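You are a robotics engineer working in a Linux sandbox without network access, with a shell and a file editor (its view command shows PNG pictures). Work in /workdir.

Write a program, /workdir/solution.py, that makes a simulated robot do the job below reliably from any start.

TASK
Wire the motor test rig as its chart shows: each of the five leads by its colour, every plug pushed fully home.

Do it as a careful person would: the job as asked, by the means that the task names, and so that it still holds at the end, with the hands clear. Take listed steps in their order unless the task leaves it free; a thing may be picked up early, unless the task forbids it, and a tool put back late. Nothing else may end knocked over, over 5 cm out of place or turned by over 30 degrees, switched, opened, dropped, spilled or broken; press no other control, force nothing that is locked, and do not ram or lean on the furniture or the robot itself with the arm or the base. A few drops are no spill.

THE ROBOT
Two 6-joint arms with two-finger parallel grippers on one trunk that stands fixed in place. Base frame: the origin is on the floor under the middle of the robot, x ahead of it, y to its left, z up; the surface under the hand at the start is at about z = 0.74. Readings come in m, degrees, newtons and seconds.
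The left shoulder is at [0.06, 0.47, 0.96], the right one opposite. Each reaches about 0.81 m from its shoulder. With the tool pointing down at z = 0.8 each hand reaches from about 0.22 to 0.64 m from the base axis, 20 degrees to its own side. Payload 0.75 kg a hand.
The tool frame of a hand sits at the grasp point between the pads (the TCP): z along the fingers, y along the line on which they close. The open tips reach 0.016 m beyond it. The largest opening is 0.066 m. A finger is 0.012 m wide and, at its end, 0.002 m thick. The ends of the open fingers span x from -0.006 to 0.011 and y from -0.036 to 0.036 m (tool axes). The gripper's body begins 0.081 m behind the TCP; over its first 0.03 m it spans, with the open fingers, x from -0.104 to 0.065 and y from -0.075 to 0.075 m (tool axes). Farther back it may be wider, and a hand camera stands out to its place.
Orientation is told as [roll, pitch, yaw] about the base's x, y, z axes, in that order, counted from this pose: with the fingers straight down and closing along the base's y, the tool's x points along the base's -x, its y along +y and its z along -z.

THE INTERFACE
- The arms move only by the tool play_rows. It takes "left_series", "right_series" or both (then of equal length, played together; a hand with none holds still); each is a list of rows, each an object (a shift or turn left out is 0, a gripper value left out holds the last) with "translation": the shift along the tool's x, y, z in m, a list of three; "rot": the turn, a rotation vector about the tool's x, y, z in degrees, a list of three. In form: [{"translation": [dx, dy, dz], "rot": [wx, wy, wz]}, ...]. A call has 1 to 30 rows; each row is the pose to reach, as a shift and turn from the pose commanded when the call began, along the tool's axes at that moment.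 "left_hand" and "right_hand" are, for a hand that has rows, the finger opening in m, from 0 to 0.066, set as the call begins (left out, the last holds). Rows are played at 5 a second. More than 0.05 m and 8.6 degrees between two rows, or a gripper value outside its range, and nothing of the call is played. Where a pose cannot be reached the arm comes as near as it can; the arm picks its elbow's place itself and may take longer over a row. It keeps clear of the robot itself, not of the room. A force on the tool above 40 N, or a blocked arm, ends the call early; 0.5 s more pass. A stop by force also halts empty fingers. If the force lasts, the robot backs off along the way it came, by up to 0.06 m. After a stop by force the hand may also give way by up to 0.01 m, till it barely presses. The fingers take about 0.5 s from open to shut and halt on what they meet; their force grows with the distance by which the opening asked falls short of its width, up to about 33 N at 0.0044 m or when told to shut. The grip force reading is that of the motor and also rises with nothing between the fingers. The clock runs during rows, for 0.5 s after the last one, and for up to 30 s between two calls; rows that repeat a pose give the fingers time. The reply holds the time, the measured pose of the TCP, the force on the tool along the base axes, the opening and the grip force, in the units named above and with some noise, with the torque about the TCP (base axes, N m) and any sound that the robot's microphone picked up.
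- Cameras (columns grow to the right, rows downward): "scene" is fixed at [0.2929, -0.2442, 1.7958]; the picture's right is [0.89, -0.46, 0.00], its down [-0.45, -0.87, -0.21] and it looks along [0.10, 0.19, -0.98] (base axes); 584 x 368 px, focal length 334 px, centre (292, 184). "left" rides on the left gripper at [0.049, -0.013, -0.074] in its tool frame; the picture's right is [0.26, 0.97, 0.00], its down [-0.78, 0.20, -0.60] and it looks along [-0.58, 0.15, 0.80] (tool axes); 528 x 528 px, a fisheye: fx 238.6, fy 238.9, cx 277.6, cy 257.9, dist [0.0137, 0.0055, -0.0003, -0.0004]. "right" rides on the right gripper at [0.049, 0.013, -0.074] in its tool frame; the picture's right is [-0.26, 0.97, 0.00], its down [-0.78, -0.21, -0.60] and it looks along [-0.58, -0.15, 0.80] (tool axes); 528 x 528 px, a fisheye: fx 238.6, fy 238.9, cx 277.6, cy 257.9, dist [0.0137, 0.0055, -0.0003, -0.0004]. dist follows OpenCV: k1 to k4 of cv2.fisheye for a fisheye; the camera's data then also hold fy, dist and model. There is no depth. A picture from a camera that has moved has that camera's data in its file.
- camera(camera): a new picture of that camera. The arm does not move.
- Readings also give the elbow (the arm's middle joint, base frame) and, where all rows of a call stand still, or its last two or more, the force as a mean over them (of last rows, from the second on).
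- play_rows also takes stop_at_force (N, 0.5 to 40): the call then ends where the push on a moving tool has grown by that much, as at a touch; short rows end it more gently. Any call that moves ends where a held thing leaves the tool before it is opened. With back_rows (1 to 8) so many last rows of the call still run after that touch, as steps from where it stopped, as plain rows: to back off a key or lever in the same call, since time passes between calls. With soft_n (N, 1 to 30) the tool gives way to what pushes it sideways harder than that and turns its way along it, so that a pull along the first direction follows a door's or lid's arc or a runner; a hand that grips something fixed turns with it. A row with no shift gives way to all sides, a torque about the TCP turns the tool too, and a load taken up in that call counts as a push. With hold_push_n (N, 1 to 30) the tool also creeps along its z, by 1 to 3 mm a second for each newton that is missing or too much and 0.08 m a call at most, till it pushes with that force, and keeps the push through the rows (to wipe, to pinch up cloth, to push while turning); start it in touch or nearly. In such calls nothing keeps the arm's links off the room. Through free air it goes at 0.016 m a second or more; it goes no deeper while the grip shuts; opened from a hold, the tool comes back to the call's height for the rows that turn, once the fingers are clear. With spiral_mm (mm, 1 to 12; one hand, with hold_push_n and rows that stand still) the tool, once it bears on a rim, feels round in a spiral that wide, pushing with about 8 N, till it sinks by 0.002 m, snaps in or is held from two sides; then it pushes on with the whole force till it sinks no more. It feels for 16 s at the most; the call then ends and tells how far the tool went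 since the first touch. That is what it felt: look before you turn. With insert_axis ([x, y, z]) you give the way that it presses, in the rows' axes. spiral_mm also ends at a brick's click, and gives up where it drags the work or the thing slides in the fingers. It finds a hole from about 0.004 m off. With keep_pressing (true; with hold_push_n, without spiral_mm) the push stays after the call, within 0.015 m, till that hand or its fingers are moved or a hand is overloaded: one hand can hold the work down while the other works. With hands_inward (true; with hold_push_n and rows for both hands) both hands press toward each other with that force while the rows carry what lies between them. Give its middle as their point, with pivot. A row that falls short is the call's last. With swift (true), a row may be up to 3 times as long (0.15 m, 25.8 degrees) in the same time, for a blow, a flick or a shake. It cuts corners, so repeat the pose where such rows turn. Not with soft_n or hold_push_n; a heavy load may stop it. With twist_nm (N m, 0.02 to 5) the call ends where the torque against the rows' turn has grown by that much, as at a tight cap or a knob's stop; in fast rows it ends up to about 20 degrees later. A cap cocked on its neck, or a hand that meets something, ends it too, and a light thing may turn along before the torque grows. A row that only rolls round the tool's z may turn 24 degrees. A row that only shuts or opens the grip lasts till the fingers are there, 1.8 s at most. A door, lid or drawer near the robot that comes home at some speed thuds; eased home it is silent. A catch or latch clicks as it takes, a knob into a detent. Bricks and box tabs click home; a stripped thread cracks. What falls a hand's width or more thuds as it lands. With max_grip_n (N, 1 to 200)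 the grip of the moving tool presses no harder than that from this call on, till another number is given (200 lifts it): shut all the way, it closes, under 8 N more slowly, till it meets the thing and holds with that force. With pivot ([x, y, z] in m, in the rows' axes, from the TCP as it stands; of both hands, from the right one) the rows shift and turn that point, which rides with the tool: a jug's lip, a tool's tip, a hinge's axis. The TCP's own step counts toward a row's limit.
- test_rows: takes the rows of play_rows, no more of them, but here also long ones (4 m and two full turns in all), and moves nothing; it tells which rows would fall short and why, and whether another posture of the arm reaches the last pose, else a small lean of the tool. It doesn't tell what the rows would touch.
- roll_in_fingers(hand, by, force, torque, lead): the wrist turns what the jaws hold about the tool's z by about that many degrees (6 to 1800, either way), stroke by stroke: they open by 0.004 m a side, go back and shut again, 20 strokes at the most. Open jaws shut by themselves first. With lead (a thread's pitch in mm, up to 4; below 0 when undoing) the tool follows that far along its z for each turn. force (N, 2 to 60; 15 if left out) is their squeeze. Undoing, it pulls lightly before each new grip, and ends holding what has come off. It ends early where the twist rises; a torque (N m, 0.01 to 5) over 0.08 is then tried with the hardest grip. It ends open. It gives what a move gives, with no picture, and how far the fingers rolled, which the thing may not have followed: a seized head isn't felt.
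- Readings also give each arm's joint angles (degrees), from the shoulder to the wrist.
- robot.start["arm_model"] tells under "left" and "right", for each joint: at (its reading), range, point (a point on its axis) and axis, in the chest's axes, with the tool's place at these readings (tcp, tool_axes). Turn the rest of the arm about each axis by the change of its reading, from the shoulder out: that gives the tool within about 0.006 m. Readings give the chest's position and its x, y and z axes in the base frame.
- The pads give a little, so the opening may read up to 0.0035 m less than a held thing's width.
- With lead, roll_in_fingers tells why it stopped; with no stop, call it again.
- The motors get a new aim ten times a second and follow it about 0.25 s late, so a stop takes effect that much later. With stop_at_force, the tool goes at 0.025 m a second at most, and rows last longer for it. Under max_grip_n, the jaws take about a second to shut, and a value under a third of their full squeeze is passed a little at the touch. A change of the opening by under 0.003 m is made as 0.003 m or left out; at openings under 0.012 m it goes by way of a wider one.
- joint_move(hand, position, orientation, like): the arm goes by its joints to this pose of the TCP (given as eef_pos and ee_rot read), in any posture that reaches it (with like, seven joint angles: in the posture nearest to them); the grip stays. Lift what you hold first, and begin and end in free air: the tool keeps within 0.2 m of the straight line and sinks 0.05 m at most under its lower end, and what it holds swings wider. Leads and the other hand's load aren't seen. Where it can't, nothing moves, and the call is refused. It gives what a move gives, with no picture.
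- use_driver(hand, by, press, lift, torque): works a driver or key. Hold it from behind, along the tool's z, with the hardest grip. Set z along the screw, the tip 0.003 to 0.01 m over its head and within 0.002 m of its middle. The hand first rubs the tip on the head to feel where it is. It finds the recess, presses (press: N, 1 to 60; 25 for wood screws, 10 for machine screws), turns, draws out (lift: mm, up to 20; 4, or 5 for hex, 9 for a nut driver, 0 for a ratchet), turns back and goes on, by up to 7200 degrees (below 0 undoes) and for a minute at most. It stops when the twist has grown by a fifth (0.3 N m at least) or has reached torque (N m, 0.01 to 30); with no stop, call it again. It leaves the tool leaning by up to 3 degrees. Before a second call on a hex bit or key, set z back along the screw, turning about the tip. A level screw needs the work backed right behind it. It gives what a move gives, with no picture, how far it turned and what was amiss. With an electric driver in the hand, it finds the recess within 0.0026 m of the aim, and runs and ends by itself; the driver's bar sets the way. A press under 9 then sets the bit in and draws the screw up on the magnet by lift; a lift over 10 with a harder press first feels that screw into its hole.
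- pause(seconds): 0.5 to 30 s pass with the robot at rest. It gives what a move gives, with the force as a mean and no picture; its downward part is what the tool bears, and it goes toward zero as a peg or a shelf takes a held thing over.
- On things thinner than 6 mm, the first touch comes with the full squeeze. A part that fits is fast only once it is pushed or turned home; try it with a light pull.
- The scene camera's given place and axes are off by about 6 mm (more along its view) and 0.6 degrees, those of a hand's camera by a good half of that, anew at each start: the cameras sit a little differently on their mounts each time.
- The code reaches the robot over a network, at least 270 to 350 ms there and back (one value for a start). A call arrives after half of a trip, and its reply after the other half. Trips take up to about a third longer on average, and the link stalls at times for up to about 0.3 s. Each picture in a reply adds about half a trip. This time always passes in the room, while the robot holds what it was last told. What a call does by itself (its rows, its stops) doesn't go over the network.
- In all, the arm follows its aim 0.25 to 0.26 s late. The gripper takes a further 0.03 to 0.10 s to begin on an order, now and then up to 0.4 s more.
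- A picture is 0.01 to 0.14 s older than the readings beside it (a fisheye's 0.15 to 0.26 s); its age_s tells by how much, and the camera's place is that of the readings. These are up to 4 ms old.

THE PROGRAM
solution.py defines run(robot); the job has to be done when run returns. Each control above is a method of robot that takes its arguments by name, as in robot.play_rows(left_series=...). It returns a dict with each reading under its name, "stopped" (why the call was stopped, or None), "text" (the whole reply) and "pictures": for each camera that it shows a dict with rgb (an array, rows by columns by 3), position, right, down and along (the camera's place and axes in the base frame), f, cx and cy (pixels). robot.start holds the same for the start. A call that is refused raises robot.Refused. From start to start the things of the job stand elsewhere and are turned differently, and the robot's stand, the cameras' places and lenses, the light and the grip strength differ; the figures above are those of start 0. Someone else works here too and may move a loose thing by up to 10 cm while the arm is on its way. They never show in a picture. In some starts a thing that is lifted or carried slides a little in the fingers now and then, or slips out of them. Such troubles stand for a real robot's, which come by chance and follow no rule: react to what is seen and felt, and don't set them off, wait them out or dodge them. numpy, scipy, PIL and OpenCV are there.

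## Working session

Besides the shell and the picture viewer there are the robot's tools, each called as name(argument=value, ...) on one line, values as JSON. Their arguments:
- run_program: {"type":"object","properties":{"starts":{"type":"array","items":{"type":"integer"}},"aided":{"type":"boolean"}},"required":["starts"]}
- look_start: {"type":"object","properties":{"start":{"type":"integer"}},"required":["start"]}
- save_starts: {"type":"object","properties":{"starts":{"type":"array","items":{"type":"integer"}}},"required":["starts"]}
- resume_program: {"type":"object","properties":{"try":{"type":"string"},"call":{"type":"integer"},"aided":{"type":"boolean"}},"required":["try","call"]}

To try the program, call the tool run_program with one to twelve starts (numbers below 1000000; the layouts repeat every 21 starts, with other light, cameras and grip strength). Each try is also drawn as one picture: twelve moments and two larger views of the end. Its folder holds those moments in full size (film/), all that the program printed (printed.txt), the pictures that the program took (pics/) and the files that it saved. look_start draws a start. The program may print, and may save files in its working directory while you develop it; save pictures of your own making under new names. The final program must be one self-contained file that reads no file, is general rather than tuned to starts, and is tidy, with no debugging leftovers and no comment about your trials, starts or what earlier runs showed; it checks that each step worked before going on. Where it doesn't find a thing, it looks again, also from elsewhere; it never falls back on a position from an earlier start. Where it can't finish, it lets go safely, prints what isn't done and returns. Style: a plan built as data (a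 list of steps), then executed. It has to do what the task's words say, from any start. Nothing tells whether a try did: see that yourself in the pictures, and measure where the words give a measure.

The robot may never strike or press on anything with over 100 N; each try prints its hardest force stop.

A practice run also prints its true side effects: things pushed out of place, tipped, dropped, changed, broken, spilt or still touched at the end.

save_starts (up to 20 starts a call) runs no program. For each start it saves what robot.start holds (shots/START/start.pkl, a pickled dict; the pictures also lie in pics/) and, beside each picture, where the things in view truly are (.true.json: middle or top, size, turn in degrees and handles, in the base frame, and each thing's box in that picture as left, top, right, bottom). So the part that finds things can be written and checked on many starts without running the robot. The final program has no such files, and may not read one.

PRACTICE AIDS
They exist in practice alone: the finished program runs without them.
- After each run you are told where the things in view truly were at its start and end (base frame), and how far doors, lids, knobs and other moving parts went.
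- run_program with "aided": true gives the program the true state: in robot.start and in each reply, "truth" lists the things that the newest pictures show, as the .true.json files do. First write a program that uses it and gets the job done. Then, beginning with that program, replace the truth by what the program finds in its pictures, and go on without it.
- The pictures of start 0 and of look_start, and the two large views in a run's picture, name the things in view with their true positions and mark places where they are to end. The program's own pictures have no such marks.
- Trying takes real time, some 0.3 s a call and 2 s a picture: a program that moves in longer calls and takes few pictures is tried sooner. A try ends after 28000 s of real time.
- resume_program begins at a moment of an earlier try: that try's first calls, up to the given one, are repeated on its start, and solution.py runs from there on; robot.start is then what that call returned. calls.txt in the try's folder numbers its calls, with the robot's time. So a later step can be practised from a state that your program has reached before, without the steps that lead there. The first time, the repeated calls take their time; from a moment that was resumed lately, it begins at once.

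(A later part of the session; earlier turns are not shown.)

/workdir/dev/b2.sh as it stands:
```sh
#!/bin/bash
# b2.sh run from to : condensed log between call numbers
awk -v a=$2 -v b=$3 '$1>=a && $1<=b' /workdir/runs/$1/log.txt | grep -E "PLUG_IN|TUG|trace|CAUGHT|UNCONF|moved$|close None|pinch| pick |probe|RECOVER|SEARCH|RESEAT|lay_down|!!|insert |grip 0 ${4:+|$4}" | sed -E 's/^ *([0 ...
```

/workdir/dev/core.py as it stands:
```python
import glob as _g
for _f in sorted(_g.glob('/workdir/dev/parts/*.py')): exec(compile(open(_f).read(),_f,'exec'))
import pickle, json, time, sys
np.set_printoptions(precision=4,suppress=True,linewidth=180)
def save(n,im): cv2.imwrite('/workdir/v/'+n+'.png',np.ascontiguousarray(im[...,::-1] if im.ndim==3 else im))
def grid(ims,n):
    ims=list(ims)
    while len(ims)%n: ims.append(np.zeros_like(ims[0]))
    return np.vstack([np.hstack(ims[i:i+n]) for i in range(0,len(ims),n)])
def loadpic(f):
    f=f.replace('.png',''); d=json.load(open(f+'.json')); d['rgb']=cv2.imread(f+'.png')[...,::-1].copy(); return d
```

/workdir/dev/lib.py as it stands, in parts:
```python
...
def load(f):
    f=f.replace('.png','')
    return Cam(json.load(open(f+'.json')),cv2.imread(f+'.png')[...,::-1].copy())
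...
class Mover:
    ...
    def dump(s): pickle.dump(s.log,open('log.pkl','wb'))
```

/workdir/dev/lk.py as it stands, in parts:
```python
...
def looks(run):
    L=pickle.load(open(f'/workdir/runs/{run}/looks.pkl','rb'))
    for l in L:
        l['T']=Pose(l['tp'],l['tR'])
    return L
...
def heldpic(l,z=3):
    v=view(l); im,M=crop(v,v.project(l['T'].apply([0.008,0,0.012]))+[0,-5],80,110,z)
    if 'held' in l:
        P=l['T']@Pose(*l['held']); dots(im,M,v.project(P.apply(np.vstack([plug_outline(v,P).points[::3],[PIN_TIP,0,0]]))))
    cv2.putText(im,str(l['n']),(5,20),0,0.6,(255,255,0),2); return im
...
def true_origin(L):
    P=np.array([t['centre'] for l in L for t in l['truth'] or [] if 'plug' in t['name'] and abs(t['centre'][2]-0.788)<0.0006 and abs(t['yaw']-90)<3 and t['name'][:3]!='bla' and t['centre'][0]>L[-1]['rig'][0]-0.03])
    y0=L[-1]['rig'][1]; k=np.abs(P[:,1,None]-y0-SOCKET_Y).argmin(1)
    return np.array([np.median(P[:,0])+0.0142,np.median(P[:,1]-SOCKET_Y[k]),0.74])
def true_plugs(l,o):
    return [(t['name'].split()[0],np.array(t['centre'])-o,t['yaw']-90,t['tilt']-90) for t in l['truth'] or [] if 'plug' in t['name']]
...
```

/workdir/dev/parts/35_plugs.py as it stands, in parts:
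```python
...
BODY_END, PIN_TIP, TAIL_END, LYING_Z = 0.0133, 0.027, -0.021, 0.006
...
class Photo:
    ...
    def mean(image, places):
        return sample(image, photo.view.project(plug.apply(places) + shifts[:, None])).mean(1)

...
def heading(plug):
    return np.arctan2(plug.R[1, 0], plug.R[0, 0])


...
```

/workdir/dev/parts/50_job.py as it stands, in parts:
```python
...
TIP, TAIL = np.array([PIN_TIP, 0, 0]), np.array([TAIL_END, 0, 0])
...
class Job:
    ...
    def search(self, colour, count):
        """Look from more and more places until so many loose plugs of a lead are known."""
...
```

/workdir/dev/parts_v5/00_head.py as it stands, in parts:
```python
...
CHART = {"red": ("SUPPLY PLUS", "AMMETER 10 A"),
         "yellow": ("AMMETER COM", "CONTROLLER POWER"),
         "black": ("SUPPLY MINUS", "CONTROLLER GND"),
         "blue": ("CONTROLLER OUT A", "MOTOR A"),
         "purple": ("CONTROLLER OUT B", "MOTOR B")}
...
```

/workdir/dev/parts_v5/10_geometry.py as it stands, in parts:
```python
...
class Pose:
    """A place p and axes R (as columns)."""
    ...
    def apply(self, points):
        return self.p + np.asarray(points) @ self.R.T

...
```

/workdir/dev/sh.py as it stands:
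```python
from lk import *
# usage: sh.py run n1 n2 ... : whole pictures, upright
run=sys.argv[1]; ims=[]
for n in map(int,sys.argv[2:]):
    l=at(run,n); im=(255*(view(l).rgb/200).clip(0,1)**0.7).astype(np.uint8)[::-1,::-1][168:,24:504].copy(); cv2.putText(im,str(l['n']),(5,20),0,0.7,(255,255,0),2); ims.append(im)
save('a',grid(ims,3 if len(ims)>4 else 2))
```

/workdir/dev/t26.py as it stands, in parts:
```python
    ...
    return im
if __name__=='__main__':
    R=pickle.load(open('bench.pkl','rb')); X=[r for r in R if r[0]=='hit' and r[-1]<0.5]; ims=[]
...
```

```bash
cd /workdir/dev; ./b2.sh 015_start31 20 560 | cut -c1-1200; echo; ./b2.sh 015_start28 180 560 | cut -c1-900; echo;  ./b2.sh 015_start26 70 170 | cut -c1-900; echo; grep -B8 -A6 "RECOVER Halted" ../runs/015_start33/log.txt | cut -c1-230
```

```text
23 PLUG_IN red [2, 3] | 24 pick left red [-91 89 5] y6 t 30 | pinch True [-92 88 6 ] y4 | insert 2 r -0 | probe False 0 | probe True 0 | !! SNAP
51 PLUG_IN red [3] | 51 pick left red [-85 1 5] y4 t 40 sw -24 | moved | 53 pick left red [-82 4 5] y-28 t 40 | pinch True [-82 4 6 ] y-28 | insert 3 r -0 | probe True 0 | !! SNAP
77 PLUG_IN yellow [5, 7] | 78 pick right yellow [-77 -97 5] y-13 t 30 | pinch True [-78 -96 6 ] y-12 | insert 5 r 6 | probe False 0 | probe False 0 | probe False 1 | probe False -1 | probe True 0 | !! SNAP
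118 PLUG_IN yellow [7] | 118 pick right yellow [-79 -183 5] y-10 t 30 | pinch True [-80 -183 5] y-12 | insert 7 r 0 | probe True 0 | !! SNAP
142 PLUG_IN blue [8, 10] | 142 pick right blue [-128 -247 6] y2 t 35 sw -12 | pinch True [-128 -248 5] y2 | insert 8 r 0 | probe True 0 | !! SNAP
166 PLUG_IN blue [10] | 166 pick right blue [-122 -336 5] y2 t 40 sw -12 | moved | 168 pick right blue [-117 -331 5] y-45 t 30 | pinch True [-117 -331 5] y-47 | insert 10 r -6 | probe False 0 | probe True 0 | !! SNAP
197 PLUG_IN purple [9, 11] | 197 pick right purple [-94 -98 5] y-32 t 30 | pinch True [-95 -97 6 ] y-32 | insert 11 r -6 | probe False 0 | probe False 0 | probe False 1 | probe False -1 | probe False 0 | probe False 2 | probe False -2 | probe False 0
244 RECOVER Setback("the pin doesn't find the hole") | 245 lay_down [-110 -280 6] y-10
250 PLUG_IN purple [9, 11] | 250 pick right purple [-110 -282 14] y-70 t 30 | moved | 252 pick right purple [-110 -275 6] y-46 t 30 | moved | 254 pick right purple [-131 -44 5] y16 t 25 | moved | 256 pick right purple [-119 -27 5] y11 t 30 | moved | 258 pick right purple [-100 -125 5] y7 t 25 | moved | 260 pick right purple [-94 -13 5] y34 t 25 | pinch False [-81 -15 5] y48 | pinch True [-81 -15 5] y48 [-2 26 5] | insert 9 r 0
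274 RECOVER Setback('the plug has slipped in the fingers') | 274 lay_down [-110 -120 6] y10
279 PLUG_IN purple [9, 11] | 279 pick right purple [-110 -120 6] y10 t 25 | moved | 281 pick right purple [-92 -136 6] y-36 t 30 | pinch True [-96 -134 10] y-37 p-10 r27 | insert 9 r 0 | probe False 0 | probe False 0 | probe False 1 | probe False -1 | probe True 0 | !! SNAP
322 PLUG_IN purple [11] | 322 pick right purple [-95 -208 5] y-84 t 30 | pinch True [-93 -214 5] y-76 | 333 CAUGHT | 333 lay_down [-99 -191 5] y-76 | 338 TUG purple [-99 -192 11] y-77 p-6 r4 | 350 trace [-38 -145 48] to [-45 -145 52] | 359 pick right purple [-99 -197 5] y-77 t 30 | pinch True [-99 -196 5] y-78 [1 26 1] | 370 CAUGHT | 370 lay_down [-104 -172 5] y-78 | 375 TUG purple [-110 -174 16] y-90 p-8 r9 | 387 trace [-32 -145 48] to [-44 -144 49] | 396 pick right purple [-111 -187 5] y-90 t 30 | pinch True [-111 -183 11] y-93 p-8 r15 | 407 CAUGHT | 407 lay_down [-110 -159 11] y-93 p-8 r15 | 412 TUG purple [-112 -165 21] y-91 p-20 r2 | 424 trace [-32 -145 48] to [-54 -141 51] | 433 pick right purple [-111 -176 6 ] y-95 t 30 | pinch True [-110 -167 16] y-96 p-6 r4 [1 20 1] | insert 11 r -6 | probe False 0 | probe False 0 | probe False 1 | probe False -1
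464 RECOVER Setback('the plug has slipped in the fingers') | 464 lay_down [-110 -260 6] y-1
469 PLUG_IN purple [11] | 469 pick right purple [-110 -260 6] y-1 t 30 sw -12 | moved | 471 pick right purple [-89 -269 6 ] y-12 t 35 | pinch False [-98 -266 15] y-15 p-6 r0 | pinch False [-98 -266 15] y-15 p-6 r0 [-2 26 5] | 482 pick right purple [-97 -266 15] y-14 t 25 | pinch True [-90 -267 6] y-15 [1 26 1] | insert 11 r -6 | probe True 0 | !! SNAP
506 PLUG_IN black [1, 6] | 507 pick left black [-69 284 6 ] y4 t 30 | pinch True [-69 285 5] y1 | insert 1 r -0 | probe True 0 | !! SNAP
531 PLUG_IN black [6] | 531 pick left black [-67 197 5] y1 t 20 | pinch True [-67 196 5] y6 | 542 lay_down [-90 80 6] y-33 | 548 pick right black [-85 79 5] y-38 t 35 sw 24 | pinch True [-84 79 5] y-38 | insert 6 r 0

 | !! SNAP
185 PLUG_IN blue [10] | 185 pick right blue [-77 -339 5] y-17 t 35 | moved | 187 pick right blue [-74 -337 5] y-35 t 30 | pinch True [-72 -338 5] y-36 | insert 10 r 0 | probe True 0 | !! SNAP
211 PLUG_IN purple [9, 11] | 211 pick right purple [-119 -142 6] y-20 t 30 | moved | 213 pick right purple [-91 -102 5] y-43 t 30 | pinch False [-92 -103 6] y-42 p-4 r4 | pinch False [-92 -103 6] y-42 p-4 r4 [-2 26 5] | 221 pick right purple [-92 -103 6 ] y-41 t 30 | pinch True [-88 -88 5] y-26 [1 20 1] | insert 11 r -6 | probe True 0 | !! SNAP
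244 PLUG_IN purple [9] | 244 pick right purple [-104 -58 5] y-11 t 30 | moved | 246 pick right purple [-102 -54 5] y-32 t 30 | pinch False [-103 -54 6] y-33 p-2 r2 [-5 26 1] | pinch False [-103 -54 6] y-33 p-2 r2 [-5 26 5] | 258 pick right purple [-102 -54 5] y-33 t 30 | moved | 260 SEARCH purple 1 | 274 pick right purple [-44 -9 6 ] y-173 t -20 | pinch True [-45 -10 5] y-172 [1 26 1] | 285 lay_down [-90 -140 6] y-97 | 292 pick right purple [-88 -139 5] y136 t 15 | pinch True [-86 -141 10] y134 p-11 r0 [1 26 1] | insert 9 r 0
306 RECOVER Setback('the plug has slipped in the fingers') | 306 lay_down [-90 -180 6] y-9
311 PLUG_IN purple [9] | 311 pick right purple [-90 -180 6] y-9 t 30 | moved | 313 SEARCH purple 1 | 315 pick right purple [-89 -172 6 ] y65 t 30 | moved | 317 SEARCH purple 1 | 319 pick right purple [-89 -172 6 ] y66 t 30 | moved | 321 pick right purple [-93 -168 5] y50 t 20 | 326 close None from [-92 -170 5] y48 p-4 r7 | 327 pick right purple [-92 -170 5] y48 t 25 | pinch True [-92 -168 7] y52 p-23 r21 [1 26 1] | insert 9 r 0 | probe True 0
352 RECOVER Setback('no snap was heard, so the plug needs a closer look') | 352 RESEAT purple 9 | insert 9 r 0 | probe False 0 | probe True 0 | !! SNAP
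379 PLUG_IN black [1, 6] | 380 pick left black [-73 240 6] y-6 t 25 | pinch True [-73 241 5] y-5 | insert 1 r -0 | probe True 0 | !! SNAP
404 PLUG_IN black [6] | 404 pick left black [-80 154 5] y-8 t 35 | pinch True [-80 153 5] y1 | insert 6 r -18 | probe True 0 | !! SNAP
440 RECOVER None


72 PLUG_IN yellow [5, 7] | 73 pick right yellow [-62 -106 5] y4 t 35 | pinch True [-62 -107 5] y5 | insert 5 r 12 | probe False 0 | probe False 0 | probe False 1 | probe False -1 | probe False 0 | probe False 2 | probe False -2 | probe False 0
119 RECOVER Setback("the pin doesn't find the hole") | 120 lay_down [-110 80 6] y9
125 PLUG_IN yellow [5, 7] | 126 pick left yellow [-106 81 5] y29 t 35 | pinch True [-107 80 5] y30 | insert 5 r -6 | probe True 0 | !! SNAP
149 PLUG_IN yellow [7] | 150 pick right yellow [-55 -194 5] y4 t 25 | moved | 152 pick right yellow [-51 -185 5] y-36 t 30 | pinch True [-51 -185 5] y-38 | insert 7 r 0 | probe True 0

218   436   glide [-163.3 -130.2   20.1] err [ 0.9  0.6 -0.3] [ 0.2 -0.2  0.1] dq 0.14 0.47 0.47 -0.40 0.52 0.42 F [-2.8  5.6  2.6]
219   438   grip 0 0.0109 [-161.8 -130.4   19.9]
219   438   pinch True [-163.3 -130.5    6. ] y-91 p0.1 r3 [ 1.  20.   1.5]
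220   440   glide [-161.4 -106.4   31.9] err [-0.1  0.7 -0.8] [ 0.2 -0.2  0.1] dq 0.24 2.43 0.17 -0.41 0.16 0.52 F [ 4.5 -8.  -3.3]
221   442   glide [-161.5 -105.7  100. ] err [ 1.4  1.2 -0.8] [ 0.1 -0.1 -0.1] dq 0.08 2.49 0.71 0.31 0.13 -0.52 F [ 1.2 -2.6 -3.5]
222   442  picked [ -7.9   0.  -11.5] y0 p-35.0 r0
222   442  insert 2 y 0.207 roll -0.0
223   447       !! ['stopped in row 18 (left hand): the force on the tool passed its limit at 40 N (the readings are from after the stop); the commanded pose is now the measured one']
223   447 RECOVER Halted('stopped in row 18 (left hand): the force on the tool passed its limit at 40 N (the readings are from after the stop); the commanded pose is now the measured one')
223   447  lay_down [-110.   60.    6.] y-9 p0.0 r0
224   448   glide [-103.1   92.8  120. ] err [ 2.1 -0.5 -8. ] [0.8 0.3 0. ] dq -0.11 3.30 -0.13 0.01 0.22 -0.09 F [ 5.3 -8.8 -4.9]
225   450   jump left [-111.    92.3  122. ] err [ 0.1 -5.2 -5.1] [-0.5  0.1 -0.2] dq 0.20 2.20 -0.30 0.04 -0.66 0.46 F [  7.3 -12.7  -6.3]
226   453   travel left [-110.1   60.    31.9] err [-0.2 -1.4  2.1] [-0.3 -0.2 -0.3] dq -0.07 0.14 0.77 0.05 0.03 -0.10 F [-0.8  1.1  2.6]
227   455   glide [-110.1   60.    21.4] err [ 0.5 -0.9  0.8] [-0.4 -0.1 -0.2] dq 0.09 0.26 0.81 -0.06 -0.18 0.09 F [-1.7  3.8  2.2]
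228   456   grip 0.024 0.0236 [-109.1   58.9   22.5]
```

```bash
cd /workdir/dev; awk '$1>=195 && $1<=222' ../runs/015_start33/log.txt | cut -c1-200 | grep -vE "sight|glide" ; python sh.py 015_start33 209 211 216 230
```

```text
197   390   press 3 x 1.3 tip [  1.4 139.5  47.7] err [ 0.1 -0.7 -0.7] [-0.1  0.   0.4] dq 1.34 0.72 0.55 0.63 0.28 0.50 F [-3.9  0.4  0.3]
198   391   press 8 x 3.9 tip [  5.1 139.6  48.1] err [ 1.1 -0.3 -0.3] [ 0.1 -0.1 -0.2] dq 3.04 0.79 0.97 1.43 0.05 -0.26 F [-8.2 -1.6 -3.1]
198   391  probe True 0.0 left red
199   393   press 12 x 7.6 tip [  7.5 140.2  47.8] err [-0.2  0.4 -0.6] [ 0.6 -0.1 -0.6] dq 4.67 0.87 1.41 1.90 0.36 -0.51 F [-18.4   4.9  -0.9]
200   395       !! ['heard: snap']
200   395   press 15 x 10.0 tip [ 11.3 140.2  47.7] err [ 1.2  0.4 -1. ] [ 0.6 -0.5 -0.8] dq 5.73 1.03 1.72 1.75 0.01 -0.10 F [-19.4   0.5  -2.9]
201   396   press 0 x -15.7 tip [-15.7 139.6  47.6] err [-0.  -0.4 -0.8] [ 0.2 -0.1 -0.3] dq 0.08 1.40 0.25 0.01 0.13 -0.18 F [-0.3  0.7 -0.1]
202   398   grip 0.021 0.0208 [-15.7 138.8  62.2]
204   400       true red te [ -5.4 132.7  46. ] [0.479, 0.112, 0.788] 0.0 91
204   400     saw black [-70. 212.   6.] -4 0.91; black [-63. 299.   6.] -3 0.59;
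204   400  inserted
204   400 PLUG_IN red [2]
204   400 SEARCH red 1
205   404   travel left [-150.  110.  150.] err [ 0.7  0.7 -1. ] [ 0. -0.  0.] dq -0.21 1.98 0.76 -0.01 -0.13 0.10 F [ 0.7 -0.7 -2.6]
206   404       true red te [ -6.3 133.4  45.8] [0.479, 0.112, 0.788] 0.0 91
206   404     saw black [-63. 300.   6.] -5 0.65; black [-70. 212.   6.] -4 0.81;
207   408   travel left [-150.  300.  150.] err [ 0.7  0.3 -0.2] [ 0.2  0.1 -0. ] dq 0.05 1.48 -0.25 0.09 0.54 -0.12 F [ 2.8 -3.  -0.6]
208   408       true black  [-53.9 292.8   3.8] [0.43, 0.271, 0.746] -5.0 90
208   408     saw black [-63. 300.   6.] -5 0.95; black [-84. 213.   6.] -6 0.42;
209   412   travel left [-153.3  372.5  217.8] err [0.7 1.  0.9] [ 0.3 -0.2  0. ] dq 0.13 1.00 0.54 -0.28 0.18 0.18 F [ 0.8 -0.5 -2.2]
210   416   travel right [-150. -110.  150.] err [-0.7 -0.2 -0.4] [-0.2  0.  -0.1] dq -0.06 0.23 0.69 0.20 0.37 -0.04 F [-2.  -2.7  0.6]
211   416       true red te [-161.1 -132.3    7.9] [0.326, -0.155, 0.75] -157.0 69
211   416     saw red [-163. -126.    6.] -87 0.53; yellow [-159. -106.    6.] -176 0.42; black [-71. 211.   6.] -2 0.55;
212   421   travel right [-158.5 -327.3  217.9] err [-0.5 -1.1 -0.7] [-0.5  0.1 -0.1] dq 0.46 1.01 0.02 -0.27 0.07 0.33 F [ 2.9  2.2 -0.2]
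212   421  pick left red [-162.9 -125.5    6. ] y-87 p-0.6 r-2 tilt 35 sw 0
213   427   travel left [-163.1 -122.4   76.7] err [ 0.5  1.4 -1.4] [ 0.3 -0.2  0.1] dq -0.11 0.36 0.20 -0.46 0.29 0.38 F [-0.5 -0.6  1.6]
214   427       true red te [-161.1 -131.6    7.8] [0.326, -0.155, 0.75] -157.0 69
217   432       true red te [-164.3 -132.9    7.8] [0.323, -0.157, 0.75] -218.0 76
217   432   close [-163.3 -130.5    6. ] y-91 p0.1 r3 from [-161.4 -128.3    6. ] y-81 p-2.5 r-6
219   438   grip 0 0.0109 [-161.8 -130.4   19.9]
219   438   pinch True [-163.3 -130.5    6. ] y-91 p0.1 r3 [ 1.  20.   1.5]
222   442  picked [ -7.9   0.  -11.5] y0 p-35.0 r0
222   442  insert 2 y 0.207 roll -0.0
```

View /workdir/v/a.png

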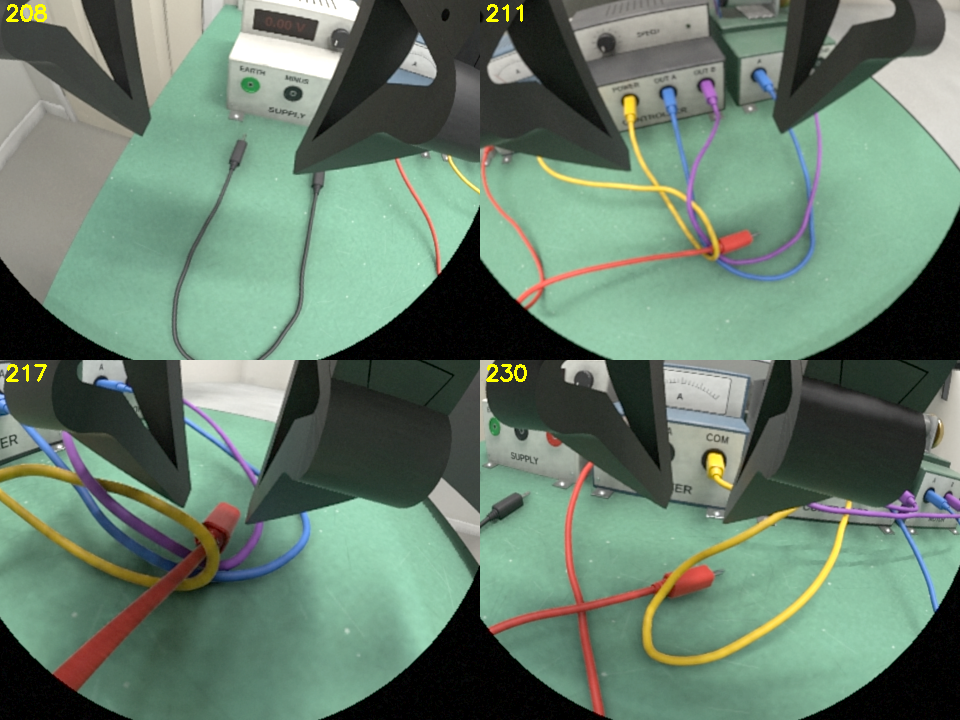

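```bash
cd /workdir/dev; cat > t47.py <<'EOF'
from lk import *
import glob,re
rows=[]
for d in sorted(glob.glob('/workdir/runs/%s_*'%sys.argv[1])):
    run=d.split('/')[-1]; L=looks(run); o=true_origin(L); log=open(d+'/log.txt').read().split('\n')
    pr=[(int(x.split()[0]),'True' in x) for x in log if ' probe ' in x]
    H=[l for l in L if 'held' in l]
    for i,l in enumerate(H):
        nxt=H[i+1]['n'] if i+1<len(H) else 9999
        res=''.join('T' if ok else 'f' for n,ok in pr if l['n']<n<=nxt)
        P=l['T']@Pose(*l['held']); c=[t for t in true_plugs(l,o) if t[0]==l['colour']]
        if not c: continue
        t=min(c,key=lambda t:np.linalg.norm(t[1]-P.p))
        pitch=np.degrees(np.arcsin(P.R[2,0])); A=l['T']@Pose(*l['anchor'])
        rows.append((run[9:],l['n'],l['hand'][0],l['colour'],res,*((t[1]-P.p)*1000),t[2]-np.degrees(heading(P)),t[3],pitch,np.degrees(np.arcsin(A.R[2,0])),l['opening']*1000))
print('run n hand colour res | true-est x y z | dyaw | true tilt, est pitch, anchor pitch, opening')
for r in rows:
    if r[4]!='T': print('%3s %3d %s %-6s %-4s'%r[:5],' '.join('%5.1f'%v for v in r[5:]))
G=np.array([r[5:] for r in rows if r[4]=='T']); print('good',len(G),np.median(G,0).round(1),G.std(0).round(1))
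for run in sorted({r[0] for r in rows}):
    for h in 'lr':
        G=np.array([r[5:] for r in rows if r[0]==run and r[2]==h and r[4]=='T'])
        if len(G): print(run,h,len(G),np.median(G,0)[:6].round(1),end=' | ')
    print()
EOF
python t47.py 015
```

```text
run n hand colour res | true-est x y z | dyaw | true tilt, est pitch, anchor pitch, opening
 24 269 l black  fT    -1.6   0.2   0.9  -0.0  -1.0  -1.0  -0.3  10.9
 26  85 r yellow ffff   0.1  -0.6   0.1   0.7   1.0   1.5   0.2  10.8
 26 103 r yellow ffff   0.2  -0.4  -0.5   0.2  -1.0  -0.6  -0.0  10.8
 26 241 r purple fT     0.1  -0.5  -0.7   0.2   0.0  -1.0   0.3  10.8
 26 268 r purple fT     0.4  -0.3  -0.5   0.0   1.0   0.6  -0.0  10.8
 27 110 r yellow ffff   0.2  -0.3   0.2  -0.0   0.0   1.1   0.3  11.0
 27 127 r yellow fT     0.2  -0.6  -0.6  -0.1  -1.0  -0.5   0.2  11.0
 27 282 l black  fT    -4.6  -1.2   2.1   1.1  -1.0  -0.5   0.2  11.0
 28  62 l red    fT    -0.2   0.4  -0.5  -0.0   0.0   0.4   0.3  10.7
 28  89 r yellow ffff  -0.3  -0.3  -0.8  -0.1   0.0  -0.8   0.2  10.7
 28 106 r yellow fffT   0.7  -0.1  -0.6   0.0   1.0   0.4   0.1  10.7
 28 142 r yellow fT    -0.1  -0.2  -0.6   0.1   1.0   0.3   0.2  10.7
 28 170 r blue   fT    -0.6  -0.5  -0.0   0.0   1.0  -0.1   0.4  10.7
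 28 306 r purple        2.4  -0.3  -2.6 -86.1  11.0  -0.1   0.3  10.7
 28 365 r purple fT     2.3  -0.9  -1.9 -60.4   3.0  -0.6   0.2  10.7
 29  82 l yellow fT     0.4   0.1  -0.2  -0.8   0.0  -0.4  -0.2  10.8
 30  86 l yellow fT     0.2   0.3  -0.2   0.1   0.0  -0.1  -0.2  10.9
 30 245 l black  fT    -1.0  -0.5   0.4  -0.5   0.0  -0.2  -0.1  10.9
 30 276 l black  fT    -0.7  -0.4   0.7  -0.1   0.0  -0.3   0.6  10.9
 31  36 l red    fT    -0.4   0.5   0.0  -0.4   1.0  -0.1   0.0  11.2
 31  90 r yellow ffff   0.2  -0.2  -1.0   0.5   1.0  -0.7   0.1  11.2
 31 181 r blue   fT    -0.3  -0.0   0.5  -0.4   1.0   1.1   0.2  11.2
 31 210 r purple ffff  -1.1   0.3   1.3 -179.0   1.0  -3.7   0.2  11.2
 31 228 r purple ffff   0.4   0.0   1.0 -180.0   5.0  -0.6   0.5  11.2
 31 274 r purple       11.7  -1.9   0.2 -182.2  -1.0   2.9  -0.3  11.2
 31 294 r purple ffff  -1.3  -0.2  -0.8 -177.2   2.0   2.0  -0.0  15.1
 31 445 r purple ffff   8.4  -2.2  -6.2 -178.7   4.0  -6.4   0.1  10.8
 31 464 r purple        4.5  -1.2   0.6 -179.5  45.0   7.0   0.1  11.2
 31 560 r black        -0.9  -0.4   0.3   1.1   0.0  -0.8   0.1  11.2
 33  87 r blue   fT    -0.3  -0.3  -0.3   0.6   0.0  -0.9   0.1  10.8
 36 125 r yellow fT    -0.2  -0.4   0.1   0.6   1.0   1.1   0.1  10.9
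 36 322 l black  fffT   0.3  -0.6   0.4  -0.1   0.0  -1.7  -0.3  10.9
 37 110 l yellow ffff   1.1   0.3  -0.7  -0.6   0.0  -1.7  -0.2  11.1
 37 227 r purple ffT    2.1  -0.7  -0.9   1.2   1.0   1.6  -0.4  11.1
 38 105 l yellow ffff   2.7   0.7  -0.6   0.4   0.0  -0.7   0.2  10.9
 38 145 r blue   ffff  -0.7  -0.5  -0.2   0.2   0.0   0.2  -0.4  10.9
 38 246 r purple ffT    0.4  -0.0  -0.7  -0.4   1.0   1.8  -0.5  10.9
 38 306 l black  fT    -1.1  -0.1   1.4   0.6   0.0   0.5   0.5  10.9
good 98 [-0.4 -0.1 -0.1  0.1  1.   0.1  0.1 10.9] [ 0.8  0.4  0.6 41.5  1.6  1.5  0.2  0.4]
24 l 4 [-2.1 -0.   0.1  0.3  0.   0.3] | 24 r 5 [-0.3  0.2  0.1  0.1  1.   1.2] | 
26 l 5 [-0.5 -0.3 -0.3 -0.1  1.  -0.5] | 26 r 3 [-0.  -0.4  0.1  0.7  1.   0.2] | 
27 l 4 [-0.7 -0.2 -0.2  0.2  0.5 -0. ] | 27 r 4 [-1.  -0.5 -0.2 -9.3  1.   1.4] | 
28 l 3 [-0.8  0.3  0.6  0.8  0.  -0.2] | 28 r 3 [-0.7  0.   0.7  0.   1.   1.2] | 
29 l 4 [-0.8  0.1 -0.3  0.1  1.   0.5] | 29 r 5 [ 0.  -0.2 -0.2  0.2  1.   1. ] | 
30 l 2 [ 0.   0.  -0.1  0.5  1.5  0.8] | 30 r 5 [-0.5 -0.4  0.  -1.   1.   0.7] | 
31 l 2 [-0.2  0.3  0.6  0.3 -0.5  0.3] | 31 r 5 [ 0.7 -0.2 -0.1 -0.4  1.   0.5] | 
33 l 5 [-0.5  0.1  0.5  0.6 -1.  -0.8] | 33 r 4 [-0.2 -0.4 -0.1  0.5  1.   0.2] | 
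36 l 4 [ 0.6  0.2 -0.4 -1.   0.5 -1. ] | 36 r 4 [-0.7  0.1  0.1 -0.2  0.5  1.2] | 
37 l 6 [-0.   0.5 -0.2  0.5  0.  -0.1] | 37 r 3 [-0.4 -0.6 -0.3 -0.   1.   1.3] | 
38 l 5 [-0.4 -0.3  0.1 -0.2  1.   0.4] | 38 r 3 [ 0.3 -0.3 -0.1 -0.8  0.  -0.3] | 
41 l 3 [-0.9 -0.1 -0.1  0.1  1.   0.2] | 41 r 7 [-0.1 -0.6 -0.7  0.1  0.  -0.3] | 
```

```bash
cd /workdir/dev; awk '$1>=83 && $1<=119' ../runs/015_start26/log.txt | cut -c1-170 | grep -vE "saw" | head -48; for r in 012 013; do python t47.py $r | awk 'NF>8 && $5 ~ /^f/ {printf "%s/%s %s %s %s; ", $1,$2,$3,$4,$5} /^good/{print "\n" $0}'; done
```

```text
 83   165  picked [ -6.8   0.  -12.4] y0 p-35.5 r0
 83   165  insert 5 y 0.052 roll 12.0
 84   170   travel right [-57.6  49.1  59.2] err [-0.7 -1.3 -3.8] [-0.3 -0.1 -0.4] dq -0.02 0.56 0.12 -0.29 0.41 0.69 F [ 0.5 -0.5  1.3]
 85   170     sight right True [-0.6  0.5  0.8] [ 0.  -0.1  0. ]
 85   170       true yellow [-48.1  56.5  41.3] [0.487, 0.022, 0.783] 0.0 91
 85   170     held [ 1.1 -0.2  0.6] y-0 p1.4 r-0 tip [ 1.1 -0.3  1.2] 0.84 0.0108
 86   173   glide [-38.3  49.4  61.6] err [-1.7 -2.  -4.6] [-0.3  0.2 -0.1] dq 0.26 0.35 1.44 -0.53 -0.41 0.72 F [-4.8 -5.9  1.1]
 87   174   glide [-32.8  49.4  61.6] err [-0.7 -1.1 -2.7] [-0.4  0.3 -0.2] dq 0.24 0.59 0.77 -0.19 0.13 0.32 F [-4.2 -6.5  1.2]
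 88   176   glide [-26.8  49.4  61.6] err [-3.1  1.4 -2.9] [-0.3  0.6  0.1] dq 0.46 0.82 0.42 0.47 0.42 -0.21 F [-5.1 -7.7  1.6]
 89   177   press 3 x 1.8 tip [-0.5 53.6 45.1] err [-2.3  1.7 -3. ] [-0.1  0.5 -0. ] dq 1.91 0.99 0.50 0.80 0.27 0.14 F [-3.6  1.6  0.5]
 89   177  probe False 0.0 right yellow
 90   179   glide [-38.2  49.4  61.6] err [ 0.2  0.4 -0.9] [-0.1  0.1  0.1] dq -0.13 2.71 -0.42 0.59 0.49 -0.50 F [ 6.1  7.  -2.8]
 91   180   glide [-32.7  49.4  61.6] err [ 1.2 -2.6 -2.9] [-0.1  0.3  0.1] dq -0.09 0.47 1.28 0.08 -0.55 -0.15 F [-3.5 -5.5  0.7]
 92   182   glide [-26.7  49.4  61.6] err [-3.2  1.7 -2.3] [-0.1  0.4  0.1] dq 0.36 0.65 0.96 0.19 0.06 0.17 F [-5.8 -6.8  1.6]
 93   184   press 3 x 1.8 tip [-0.8 54.3 46.3] err [-2.5  2.3 -2. ] [-0.2  0.3  0.2] dq 1.82 0.93 0.67 0.83 0.29 -0.19 F [-9.  -5.1  0.2]
 93   184  probe False 0.0 right yellow
 94   185   glide [-38.1  49.4  62.6] err [-0.7 -0.9  0.7] [-0.  -0.1  0.2] dq -0.11 2.18 0.50 0.19 0.04 -0.22 F [ 4.8  7.4 -3.3]
 95   187   glide [-32.6  49.4  62.6] err [-0.3  0.9 -0.2] [ 0.   0.1 -0.1] dq 0.16 0.69 0.59 -0.01 0.17 0.23 F [-4.6 -6.6  1.6]
 96   188   glide [-26.6  49.4  62.6] err [-3.4  2.5 -0.8] [-0.1  0.4  0.1] dq 0.46 0.77 0.47 0.41 0.51 -0.01 F [-6.3 -7.4  1.2]
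 97   190   press 3 x 1.6 tip [-0.9 55.  48.4] err [-2.4  2.9  0.1] [0.1 0.2 0.2] dq 1.87 0.82 0.59 0.91 0.31 0.00 F [-9.4 -4.9  2.1]
 97   190  probe False 1.1 right yellow
 98   192   glide [-38.1  49.4  60.4] err [-0.1 -0.5 -0.9] [ 0.   0.3 -0.1] dq -0.19 2.47 -0.07 0.70 0.29 -0.46 F [ 5.1  7.3 -3.1]
 99   193   glide [-32.6  49.4  60.4] err [-0.4  0.2  0.3] [ 0.1  0.1 -0.1] dq 0.13 0.54 0.84 0.13 0.09 0.21 F [-4.4 -6.5 -0.2]
100   194   glide [-26.6  49.4  60.4] err [-3.   1.4  0.2] [ 0.1  0.3 -0.2] dq 0.40 0.49 0.84 0.28 0.42 0.48 F [-7.2 -7.   3.9]
101   196   press 3 x 2.1 tip [-0.4 53.  47.3] err [-2.5  1.1 -0.9] [-0.   0.3 -0.2] dq 1.82 0.73 0.87 0.87 0.45 0.34 F [-9.8 -6.1  3.2]
101   196  probe False -1.1 right yellow
102   198   glide [-57.8  49.4  59.2] err [-0.4 -0.5  0.3] [-0.1  0.  -0.3] dq -0.08 2.38 -0.12 0.38 0.64 -0.08 F [ 4.3  6.8 -3.1]
103   198     sight right True [-0.3 -0.  -0.3] [ 0. -0.  0.]
103   198       true yellow [-48.1  57.5  44.3] [0.487, 0.023, 0.786] 0.0 89
103   198     held [ 0.2  0.  -0.1] y0 p-0.6 r-0 tip [ 0.2  0.  -0.4] 0.86 0.0108
104   201   glide [-38.2  49.4  61.4] err [ 1.  -0.5 -0.3] [0.  0.2 0.2] dq -0.08 0.59 0.79 0.56 -0.08 -0.49 F [-3.1 -2.8  1.3]
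105   202   glide [-32.7  49.4  61.4] err [-0.8 -1.  -0.7] [0.  0.1 0.3] dq -0.04 0.24 1.62 0.19 -0.59 -0.09 F [-4.8 -5.3  0.5]
106   204   glide [-26.7  49.4  61.4] err [-2.6  1.  -1. ] [ 0.1  0.1 -0.1] dq 0.24 0.32 1.34 0.05 -0.13 0.51 F [-8.1 -9.8  3. ]
107   205   press 3 x 2.5 tip [ 0.1 52.6 47.4] err [-2.4  0.8 -1. ] [-0.1  0.1 -0.4] dq 1.76 0.59 1.06 0.57 0.43 0.63 F [-10.4  -6.8   3.6]
107   205  probe False 0.0 right yellow
108   207   glide [-37.7  49.4  63.2] err [-1.9 -0.8 -1. ] [ 0.  -0.2 -0.3] dq 0.04 2.19 0.73 -0.28 -0.02 0.76 F [ 2.6  5.8 -2.2]
109   209   glide [-32.2  49.4  63.2] err [-0.4 -0.2 -1.1] [-0.1 -0.1  0.2] dq 0.03 0.40 1.26 -0.07 -0.26 0.06 F [-4.4 -5.9  1.2]
110   210   glide [-26.2  49.4  63.2] err [-3.7  1.6 -1.5] [-0.1  0.3  0.2] dq 0.34 0.39 1.34 0.24 -0.05 0.06 F [-7.7 -9.8  1.7]
111   212   press 3 x 1.3 tip [-0.7 53.  48.4] err [-2.   1.1  0.1] [ 0.3  0.2 -0.5] dq 1.69 0.48 1.20 0.77 0.15 0.61 F [-6.  -1.8  2.4]
111   212  probe False 2.0 right yellow
112   213   glide [-37.8  49.4  59.3] err [ 1.  -1.1 -1.2] [ 0.1  0.3 -0.4] dq -0.22 2.47 -0.03 0.62 0.20 -0.16 F [ 5.7  7.1 -3.1]
113   215   glide [-32.3  49.4  59.3] err [-0.7  0.5 -0. ] [ 0.2 -0.1 -0. ] dq 0.10 0.27 1.48 -0.23 -0.48 0.50 F [-2.3 -7.   1. ]
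114   216   glide [-26.3  49.4  59.3] err [-3.7  1.8  0.7] [ 0.2  0.5 -0.6] dq 0.41 0.26 1.14 0.44 0.50 0.83 F [-13.8 -13.9   7.3]
115   218   press 3 x 1.3 tip [-1.1 53.2 46.9] err [-2.4  1.4 -1.3] [ 0.1  0.4 -0.6] dq 1.80 0.70 1.01 0.86 0.46 0.76 F [-13.3 -10.2   4. ]
115   218  probe False -2.0 right yellow
116   220   glide [-38.   49.4  61.4] err [-0.1 -0.8  0.4] [-0.   0.1 -0.1] dq -0.18 2.25 0.22 0.54 0.20 -0.16 F [ 5.3  8.6 -2.5]
117   221   glide [-32.5  49.4  61.4] err [0.7 0.7 0.2] [ 0.1 -0.2  0.1] dq 0.05 0.45 1.12 -0.07 -0.26 0.26 F [-4.7 -6.9  1.4]
118   223   glide [-26.5  49.4  61.4] err [-3.   1.2 -0.8] [ 0.1  0.3 -0.3] dq 0.32 0.38 1.31 0.14 -0.01 0.71 F [ -7.9 -10.2   3.6]
10/100 l red fffT; 10/135 r yellow ffT; 11/59 l yellow ffT; 11/167 r purple ffff; 11/187 r purple fT; 12/56 r purple ffT; 12/150 l yellow ffff; 12/164 l yellow ffff; 12/193 l yellow ffff; 12/232 l yellow ffff; 13/56 l red fffT; 13/154 r blue fT; 13/201 r purple ffff; 14/60 l yellow ffT; 14/179 r purple fT; 15/34 l red ffT; 15/85 r purple ffff; 15/103 r purple ffff; 15/159 r purple ffT; 16/99 r blue ffff; 16/138 r purple ffff; 16/264 r purple ffff; 16/281 r purple fT; 4/92 l yellow fT; 4/121 r yellow ffff; 4/376 l black ffT; 7/79 r yellow ffff; 7/97 r yellow fT; 7/180 r purple ffff; 7/196 r purple fT; 7/307 l black fT; 8/98 r yellow ffT; 8/217 l black fT; 
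good 100 [-0.4 -0.1 -0.1  0.   1.   0.4  0.1 10.9] [ 1.2  0.4  0.8 30.7  1.2  1.5  0.2  0.1]
12/394 l red ffff; 12/411 l red fffT; 15/141 r yellow fT; 16/37 l red fT; 16/120 l yellow ffff; 16/163 r blue ffT; 16/247 r purple ffff; 16/262 r purple ffff; 17/198 r purple fT; 17/336 r purple fffT; 18/92 l yellow ffT; 18/243 r purple ffT; 19/88 l yellow fT; 19/121 r yellow fT; 19/271 r purple fT; 2/262 r purple ffff; 2/279 r purple fT; 2/414 r purple ffT; 2/448 l black ffff; 2/468 l black ffff; 20/62 l red ffT; 20/329 r purple ffT; 20/378 l black fT; 3/62 l red fT; 3/137 r yellow ffT; 4/167 r blue fT; 4/369 r purple ffT; 
good 90 [-0.6 -0.1 -0.1 -0.   0.   0.4  0.1 10.8] [0.8 0.4 0.5 0.6 1.7 1.7 0.2 0.1]
```

```bash
cd /workdir; grep -l spiral dev/*.py dev/parts*/* runs/*/calls.txt 2>/dev/null | head; ls runs | awk -F_ '{print $1}' | uniq -c | tr '\n' ' '; grep -h -i -A1 "spiral" runs/00*/printed.txt | cut -c1-260 | head -20
```

```text
dev/exp6.py
      1 002       2 003       1 004       1 005       1 006       1 007       1 008       2 009       4 010       6 011      12 012      12 013       1 014      12 015 29 spiral tip [  0.5 -11.5  17.2] F [-12.34   1.05  -1.22] dq [ 0.14  2.14 -2.65  4.88  2.13 -5.81]
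   time 18.0 [0.09, 0.21, 0.14]
    spiral plug [0.515, 0.057, 0.805] 88.0 92
31 later tip [ -0.1 -11.5  17.6] F [-12.4    2.     2.88] dq [ 0.16  2.12 -2.55  4.73  1.97 -5.75]
--
40 spiral2 tip [ 1.7 -4.2 -1. ] F [-12.04   0.9   -1.81] dq [-0.74  1.89 -4.24  7.16  4.91 -9.71]
   time 17.89999999999999 [0.04, 0.28, 0.09]
    spiral2 plug [0.516, 0.065, 0.787] 89.0 80
42 later tip [ 1.3 -3.8 -0.6] F [-12.95   0.4   -2.45] dq [-0.72  1.83 -4.11  6.98  4.81 -9.55]
```

```bash
cd /workdir/dev; cat > t48.py <<'EOF'
import glob,re,sys,numpy as np
np.set_printoptions(precision=2,suppress=True)
rows=[]
def vec(s): return np.array(s.split(),float)
for d in sorted(glob.glob('/workdir/runs/01[235]_*')):
    log=open(d+'/log.txt').read().split('\n'); gl=[]; pr=[]; sock=None; k=0
    for x in log:
        m=re.search(r'insert (\d+) y',x)
        if m: sock=int(m[1]); k=0
        m=re.search(r'glide \[(.*?)\] err \[(.*?)\]',x)
        if m: gl.append(vec(m[2]))
        m=re.search(r'probe (\w+) (\S+) (\w+) (\w+)',x)
        if m: rows.append((d[14:],sock,m[3][0],m[1]=='True',float(m[2]),gl[-3],gl[-2],gl[-1],k)); k+=1
ok=np.array([r[3] for r in rows]); H=np.array([r[4] for r in rows]); near=np.array([r[6] for r in rows]); ins=np.array([r[7] for r in rows]); K=np.array([r[8] for r in rows])
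side=np.array([1 if r[2]=='l' else -1 for r in rows])
print(len(rows),ok.mean(), 'first',ok[K==0].mean(), 'near err mean',near.mean(0),'std',near.std(0))
z=near[:,2]+H; y=near[:,1]*side
E=[-9,-1.5,-1,-.5,0,.5,1,1.5,9]
print('success by near z (rows) and y*side (cols), first 2 probes')
for a,b in zip(E,E[1:]):
    print('%4.1f'%a,' '.join('%3d/%-3d'%(ok[m].sum(),m.sum()) for c,d in zip(E,E[1:]) for m in [(z>=a)&(z<b)&(y>=c)&(y<d)&(K<2)]))
for s in sorted({(r[1],r[2]) for r in rows}):
    m=np.array([(r[1],r[2])==s for r in rows]); print(s,'first %d/%d'%(ok[m&(K==0)].sum(),(m&(K==0)).sum()),'near',near[m].mean(0),near[m].std(0),'inside-near ok',(ins-near)[m&ok].mean(0),'fail',(ins-near)[m&~ok].mean(0) if (m&~ok).any() else '')
EOF
python t48.py
```

```text
572 0.6101398601398601 first 0.7752808988764045 near err mean [-0.28 -0.07 -0.25] std [1.95 2.29 0.96]
success by near z (rows) and y*side (cols), first 2 probes
-9.0   0/2     0/0     0/1     1/3     6/10    7/14    3/7     0/5  
-1.5   0/0     0/0     2/3     4/7     6/13    6/8     7/8     2/3  
-1.0   0/1     1/2     2/4     8/12   16/20   10/15    7/9     1/4  
-0.5   0/3     3/3     7/9    22/23   20/24    6/7     4/7     0/1  
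 0.0   3/3     2/5    18/23   19/27   13/19   12/14    2/4     1/1  
 0.5   3/6     8/9    13/15   16/19   10/12    4/4     1/2     1/2  
 1.0   2/3     1/3     4/4     7/8     5/6     2/2     1/1     0/1  
 1.5   1/3     1/1     1/1     2/3     1/1     1/1     1/1     0/0  
(1, 'l') first 28/33 near [ 0.45 -0.25  0.69] [0.67 0.75 0.59] inside-near ok [-1.84 -0.24 -1.45] fail [-2.38 -0.34 -1.5 ]
(2, 'l') first 32/36 near [-0.14  0.01 -0.3 ] [0.55 0.75 0.55] inside-near ok [-1.16 -0.04 -0.27] fail [-3.48 -1.15 -0.75]
(3, 'l') first 31/36 near [-0.21  0.11 -0.48] [0.54 0.81 0.76] inside-near ok [-1.47 -0.44 -0.23] fail [-3.1  -1.48 -0.75]
(5, 'l') first 22/31 near [-2.51 -1.97 -0.44] [5.32 5.44 1.09] inside-near ok [-1.67 -0.57 -0.33] fail [-1.98 -0.68 -0.2 ]
(5, 'r') first 3/8 near [-0.26 -0.2  -0.76] [0.7  1.05 1.05] inside-near ok [-1.54  0.94 -0.23] fail [-3.05  1.9  -0.26]
(6, 'l') first 23/29 near [-0.11  0.27 -0.59] [0.76 0.89 1.17] inside-near ok [-1.25 -0.73 -0.16] fail [-3.41 -2.01 -1.24]
(6, 'r') first 2/2 near [0.3  1.3  0.45] [0.4  1.2  0.75] inside-near ok [-2.   -0.9  -1.15] fail 
(7, 'l') first 2/6 near [-0.29 -0.23 -0.31] [0.69 1.09 0.9 ] inside-near ok [-2.   -1.03 -0.4 ] fail [-3.65 -2.09 -0.76]
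(7, 'r') first 22/30 near [-0.34 -0.46 -0.91] [0.6  0.92 1.04] inside-near ok [-1.45  0.86  0.1 ] fail [-2.72  1.55 -0.36]
(8, 'r') first 29/35 near [-0.06 -0.1  -0.34] [0.65 0.8  0.98] inside-near ok [-1.33  0.67 -0.02] fail [-2.7   1.28 -0.06]
(9, 'r') first 17/35 near [ 0.12 -0.11 -0.31] [0.92 1.57 0.76] inside-near ok [-1.65  0.56 -0.13] fail [-3.64  1.69 -0.26]
(10, 'r') first 34/36 near [0.24 0.3  0.42] [0.52 0.68 0.55] inside-near ok [-1.36  0.04 -0.55] fail [-2.4   0.94 -0.24]
(11, 'r') first 31/39 near [-0.12  1.34  0.19] [1.2  2.85 0.72] inside-near ok [-1.41 -0.06 -0.37] fail [-3.01  0.62 -1.42]
```

```bash
cd /workdir/dev; cat > t49.py <<'EOF'
from lk import *
import glob,re
D=[]
for d in sorted(glob.glob('/workdir/runs/01[235]_*')):
    run=d.split('/')[-1]; L=looks(run)
    try: o=true_origin(L)
    except Exception: continue
    log=open(d+'/log.txt').read().split('\n')
    pr=[(int(x.split()[0]),'True' in x) for x in log if ' probe ' in x]
    H=[l for l in L if 'held' in l]
    for i,l in enumerate(H):
        nxt=H[i+1]['n'] if i+1<len(H) else 9999
        l['res']=''.join('T' if ok else 'f' for n,ok in pr if l['n']<n<=nxt)
        P=l['T']@Pose(*l['held']); c=[t for t in true_plugs(l,o) if t[0]==l['colour']]
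        if not c: continue
        t=min(c,key=lambda t:np.linalg.norm(t[1]-P.p))
        if np.linalg.norm(t[1]-P.p)>0.015: continue
        l['true']=t; l['run']=run; del l['T'], l['truth']; D.append(l)
pickle.dump(D,open('held.pkl','wb')); print(len(D))
EOF
python t49.py; cat > t50.py <<'EOF'
from lk import *
D=pickle.load(open('held.pkl','rb'))
for l in D: l['T']=Pose(l['tp'],l['tR'])
def errs(l,held):
    P=l['T']@held; t=l['true']; pitch=np.radians(t[3]-0.5); tip=t[1]+PIN_TIP*np.array([np.cos(pitch),0,np.sin(pitch)])
    e=(tip-P.apply(TIP))*1000
    return e[0],e[2],t[3]-0.5-np.degrees(np.arcsin(P.R[2,0]))
def report(E):
    C=np.array([l['colour'] for l in D]); ok=np.array([abs(l['true'][3])<10 for l in D])
    for c in CHART:
        m=(C==c)&ok; print(c,m.sum(),'median',np.median(E[m],0).round(2),'std',E[m].std(0).round(2),'>1.5:',(abs(E[m,1])>1.5).sum(),'>2.5:',(abs(E[m,1])>2.5).sum())
if __name__=='__main__':
    E=np.array([errs(l,Pose(*l['held'])) for l in D]); report(E)
    print('anchor'); report(np.array([errs(l,Pose(*l['anchor'])) for l in D]))
    for r in ('T','fT','ffT','fffT','ffff'):
        m=np.array([l['res']==r for l in D]); print(r,m.sum(),'|z| quartiles',np.percentile(abs(E[m,1]),[25,50,75,90]).round(1),'mean',E[m,1].mean().round(2))
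    ims=[]
    for k in np.argsort(-abs(E[:,1]))[:28]:
        l=D[k]; im=heldpic(l,2.3); cv2.putText(im,f"{l['run'][1:3]}/{l['run'][9:]} z{E[k,1]:.1f} p{E[k,2]:.0f}",(3,245),0,0.45,(255,255,255),1); ims.append(im)
    save('a',grid(ims,7))
EOF
python t50.py
```

```text
386
red 73 median [-0.3  -0.17  0.12] std [1.04 0.64 1.13] >1.5: 1 >2.5: 1
yellow 87 median [-0.24 -0.3  -0.36] std [1.73 0.79 0.96] >1.5: 2 >2.5: 2
black 66 median [-1.12  0.48 -0.42] std [0.89 0.75 1.93] >1.5: 4 >2.5: 2
blue 73 median [-0.26 -0.45 -0.55] std [0.66 0.47 0.83] >1.5: 1 >2.5: 0
purple 83 median [ 0.14 -0.73 -0.83] std [1.86 1.08 2.34] >1.5: 18 >2.5: 4
anchor
red 73 median [-0.82  0.19  0.37] std [1.39 0.89 1.49] >1.5: 7 >2.5: 2
yellow 87 median [-0.54  0.19 -0.35] std [1.87 1.19 1.56] >1.5: 10 >2.5: 3
black 66 median [-1.1   0.21 -0.72] std [1.64 0.79 1.83] >1.5: 3 >2.5: 1
blue 73 median [-0.36  0.7   0.03] std [1.03 0.74 1.17] >1.5: 4 >2.5: 0
purple 83 median [-0.21  0.41  0.33] std [2.24 1.4  2.08] >1.5: 17 >2.5: 5
T 288 |z| quartiles [0.2 0.5 0.8 1.1] mean -0.19
fT 37 |z| quartiles [0.3 0.6 1.1 1.5] mean -0.34
ffT 18 |z| quartiles [0.3 0.6 1.3 1.5] mean -0.76
fffT 6 |z| quartiles [0.7 0.9 1.1 1.2] mean -0.56
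ffff 33 |z| quartiles [0.5 1.2 2.8 3.7] mean 0.17
```

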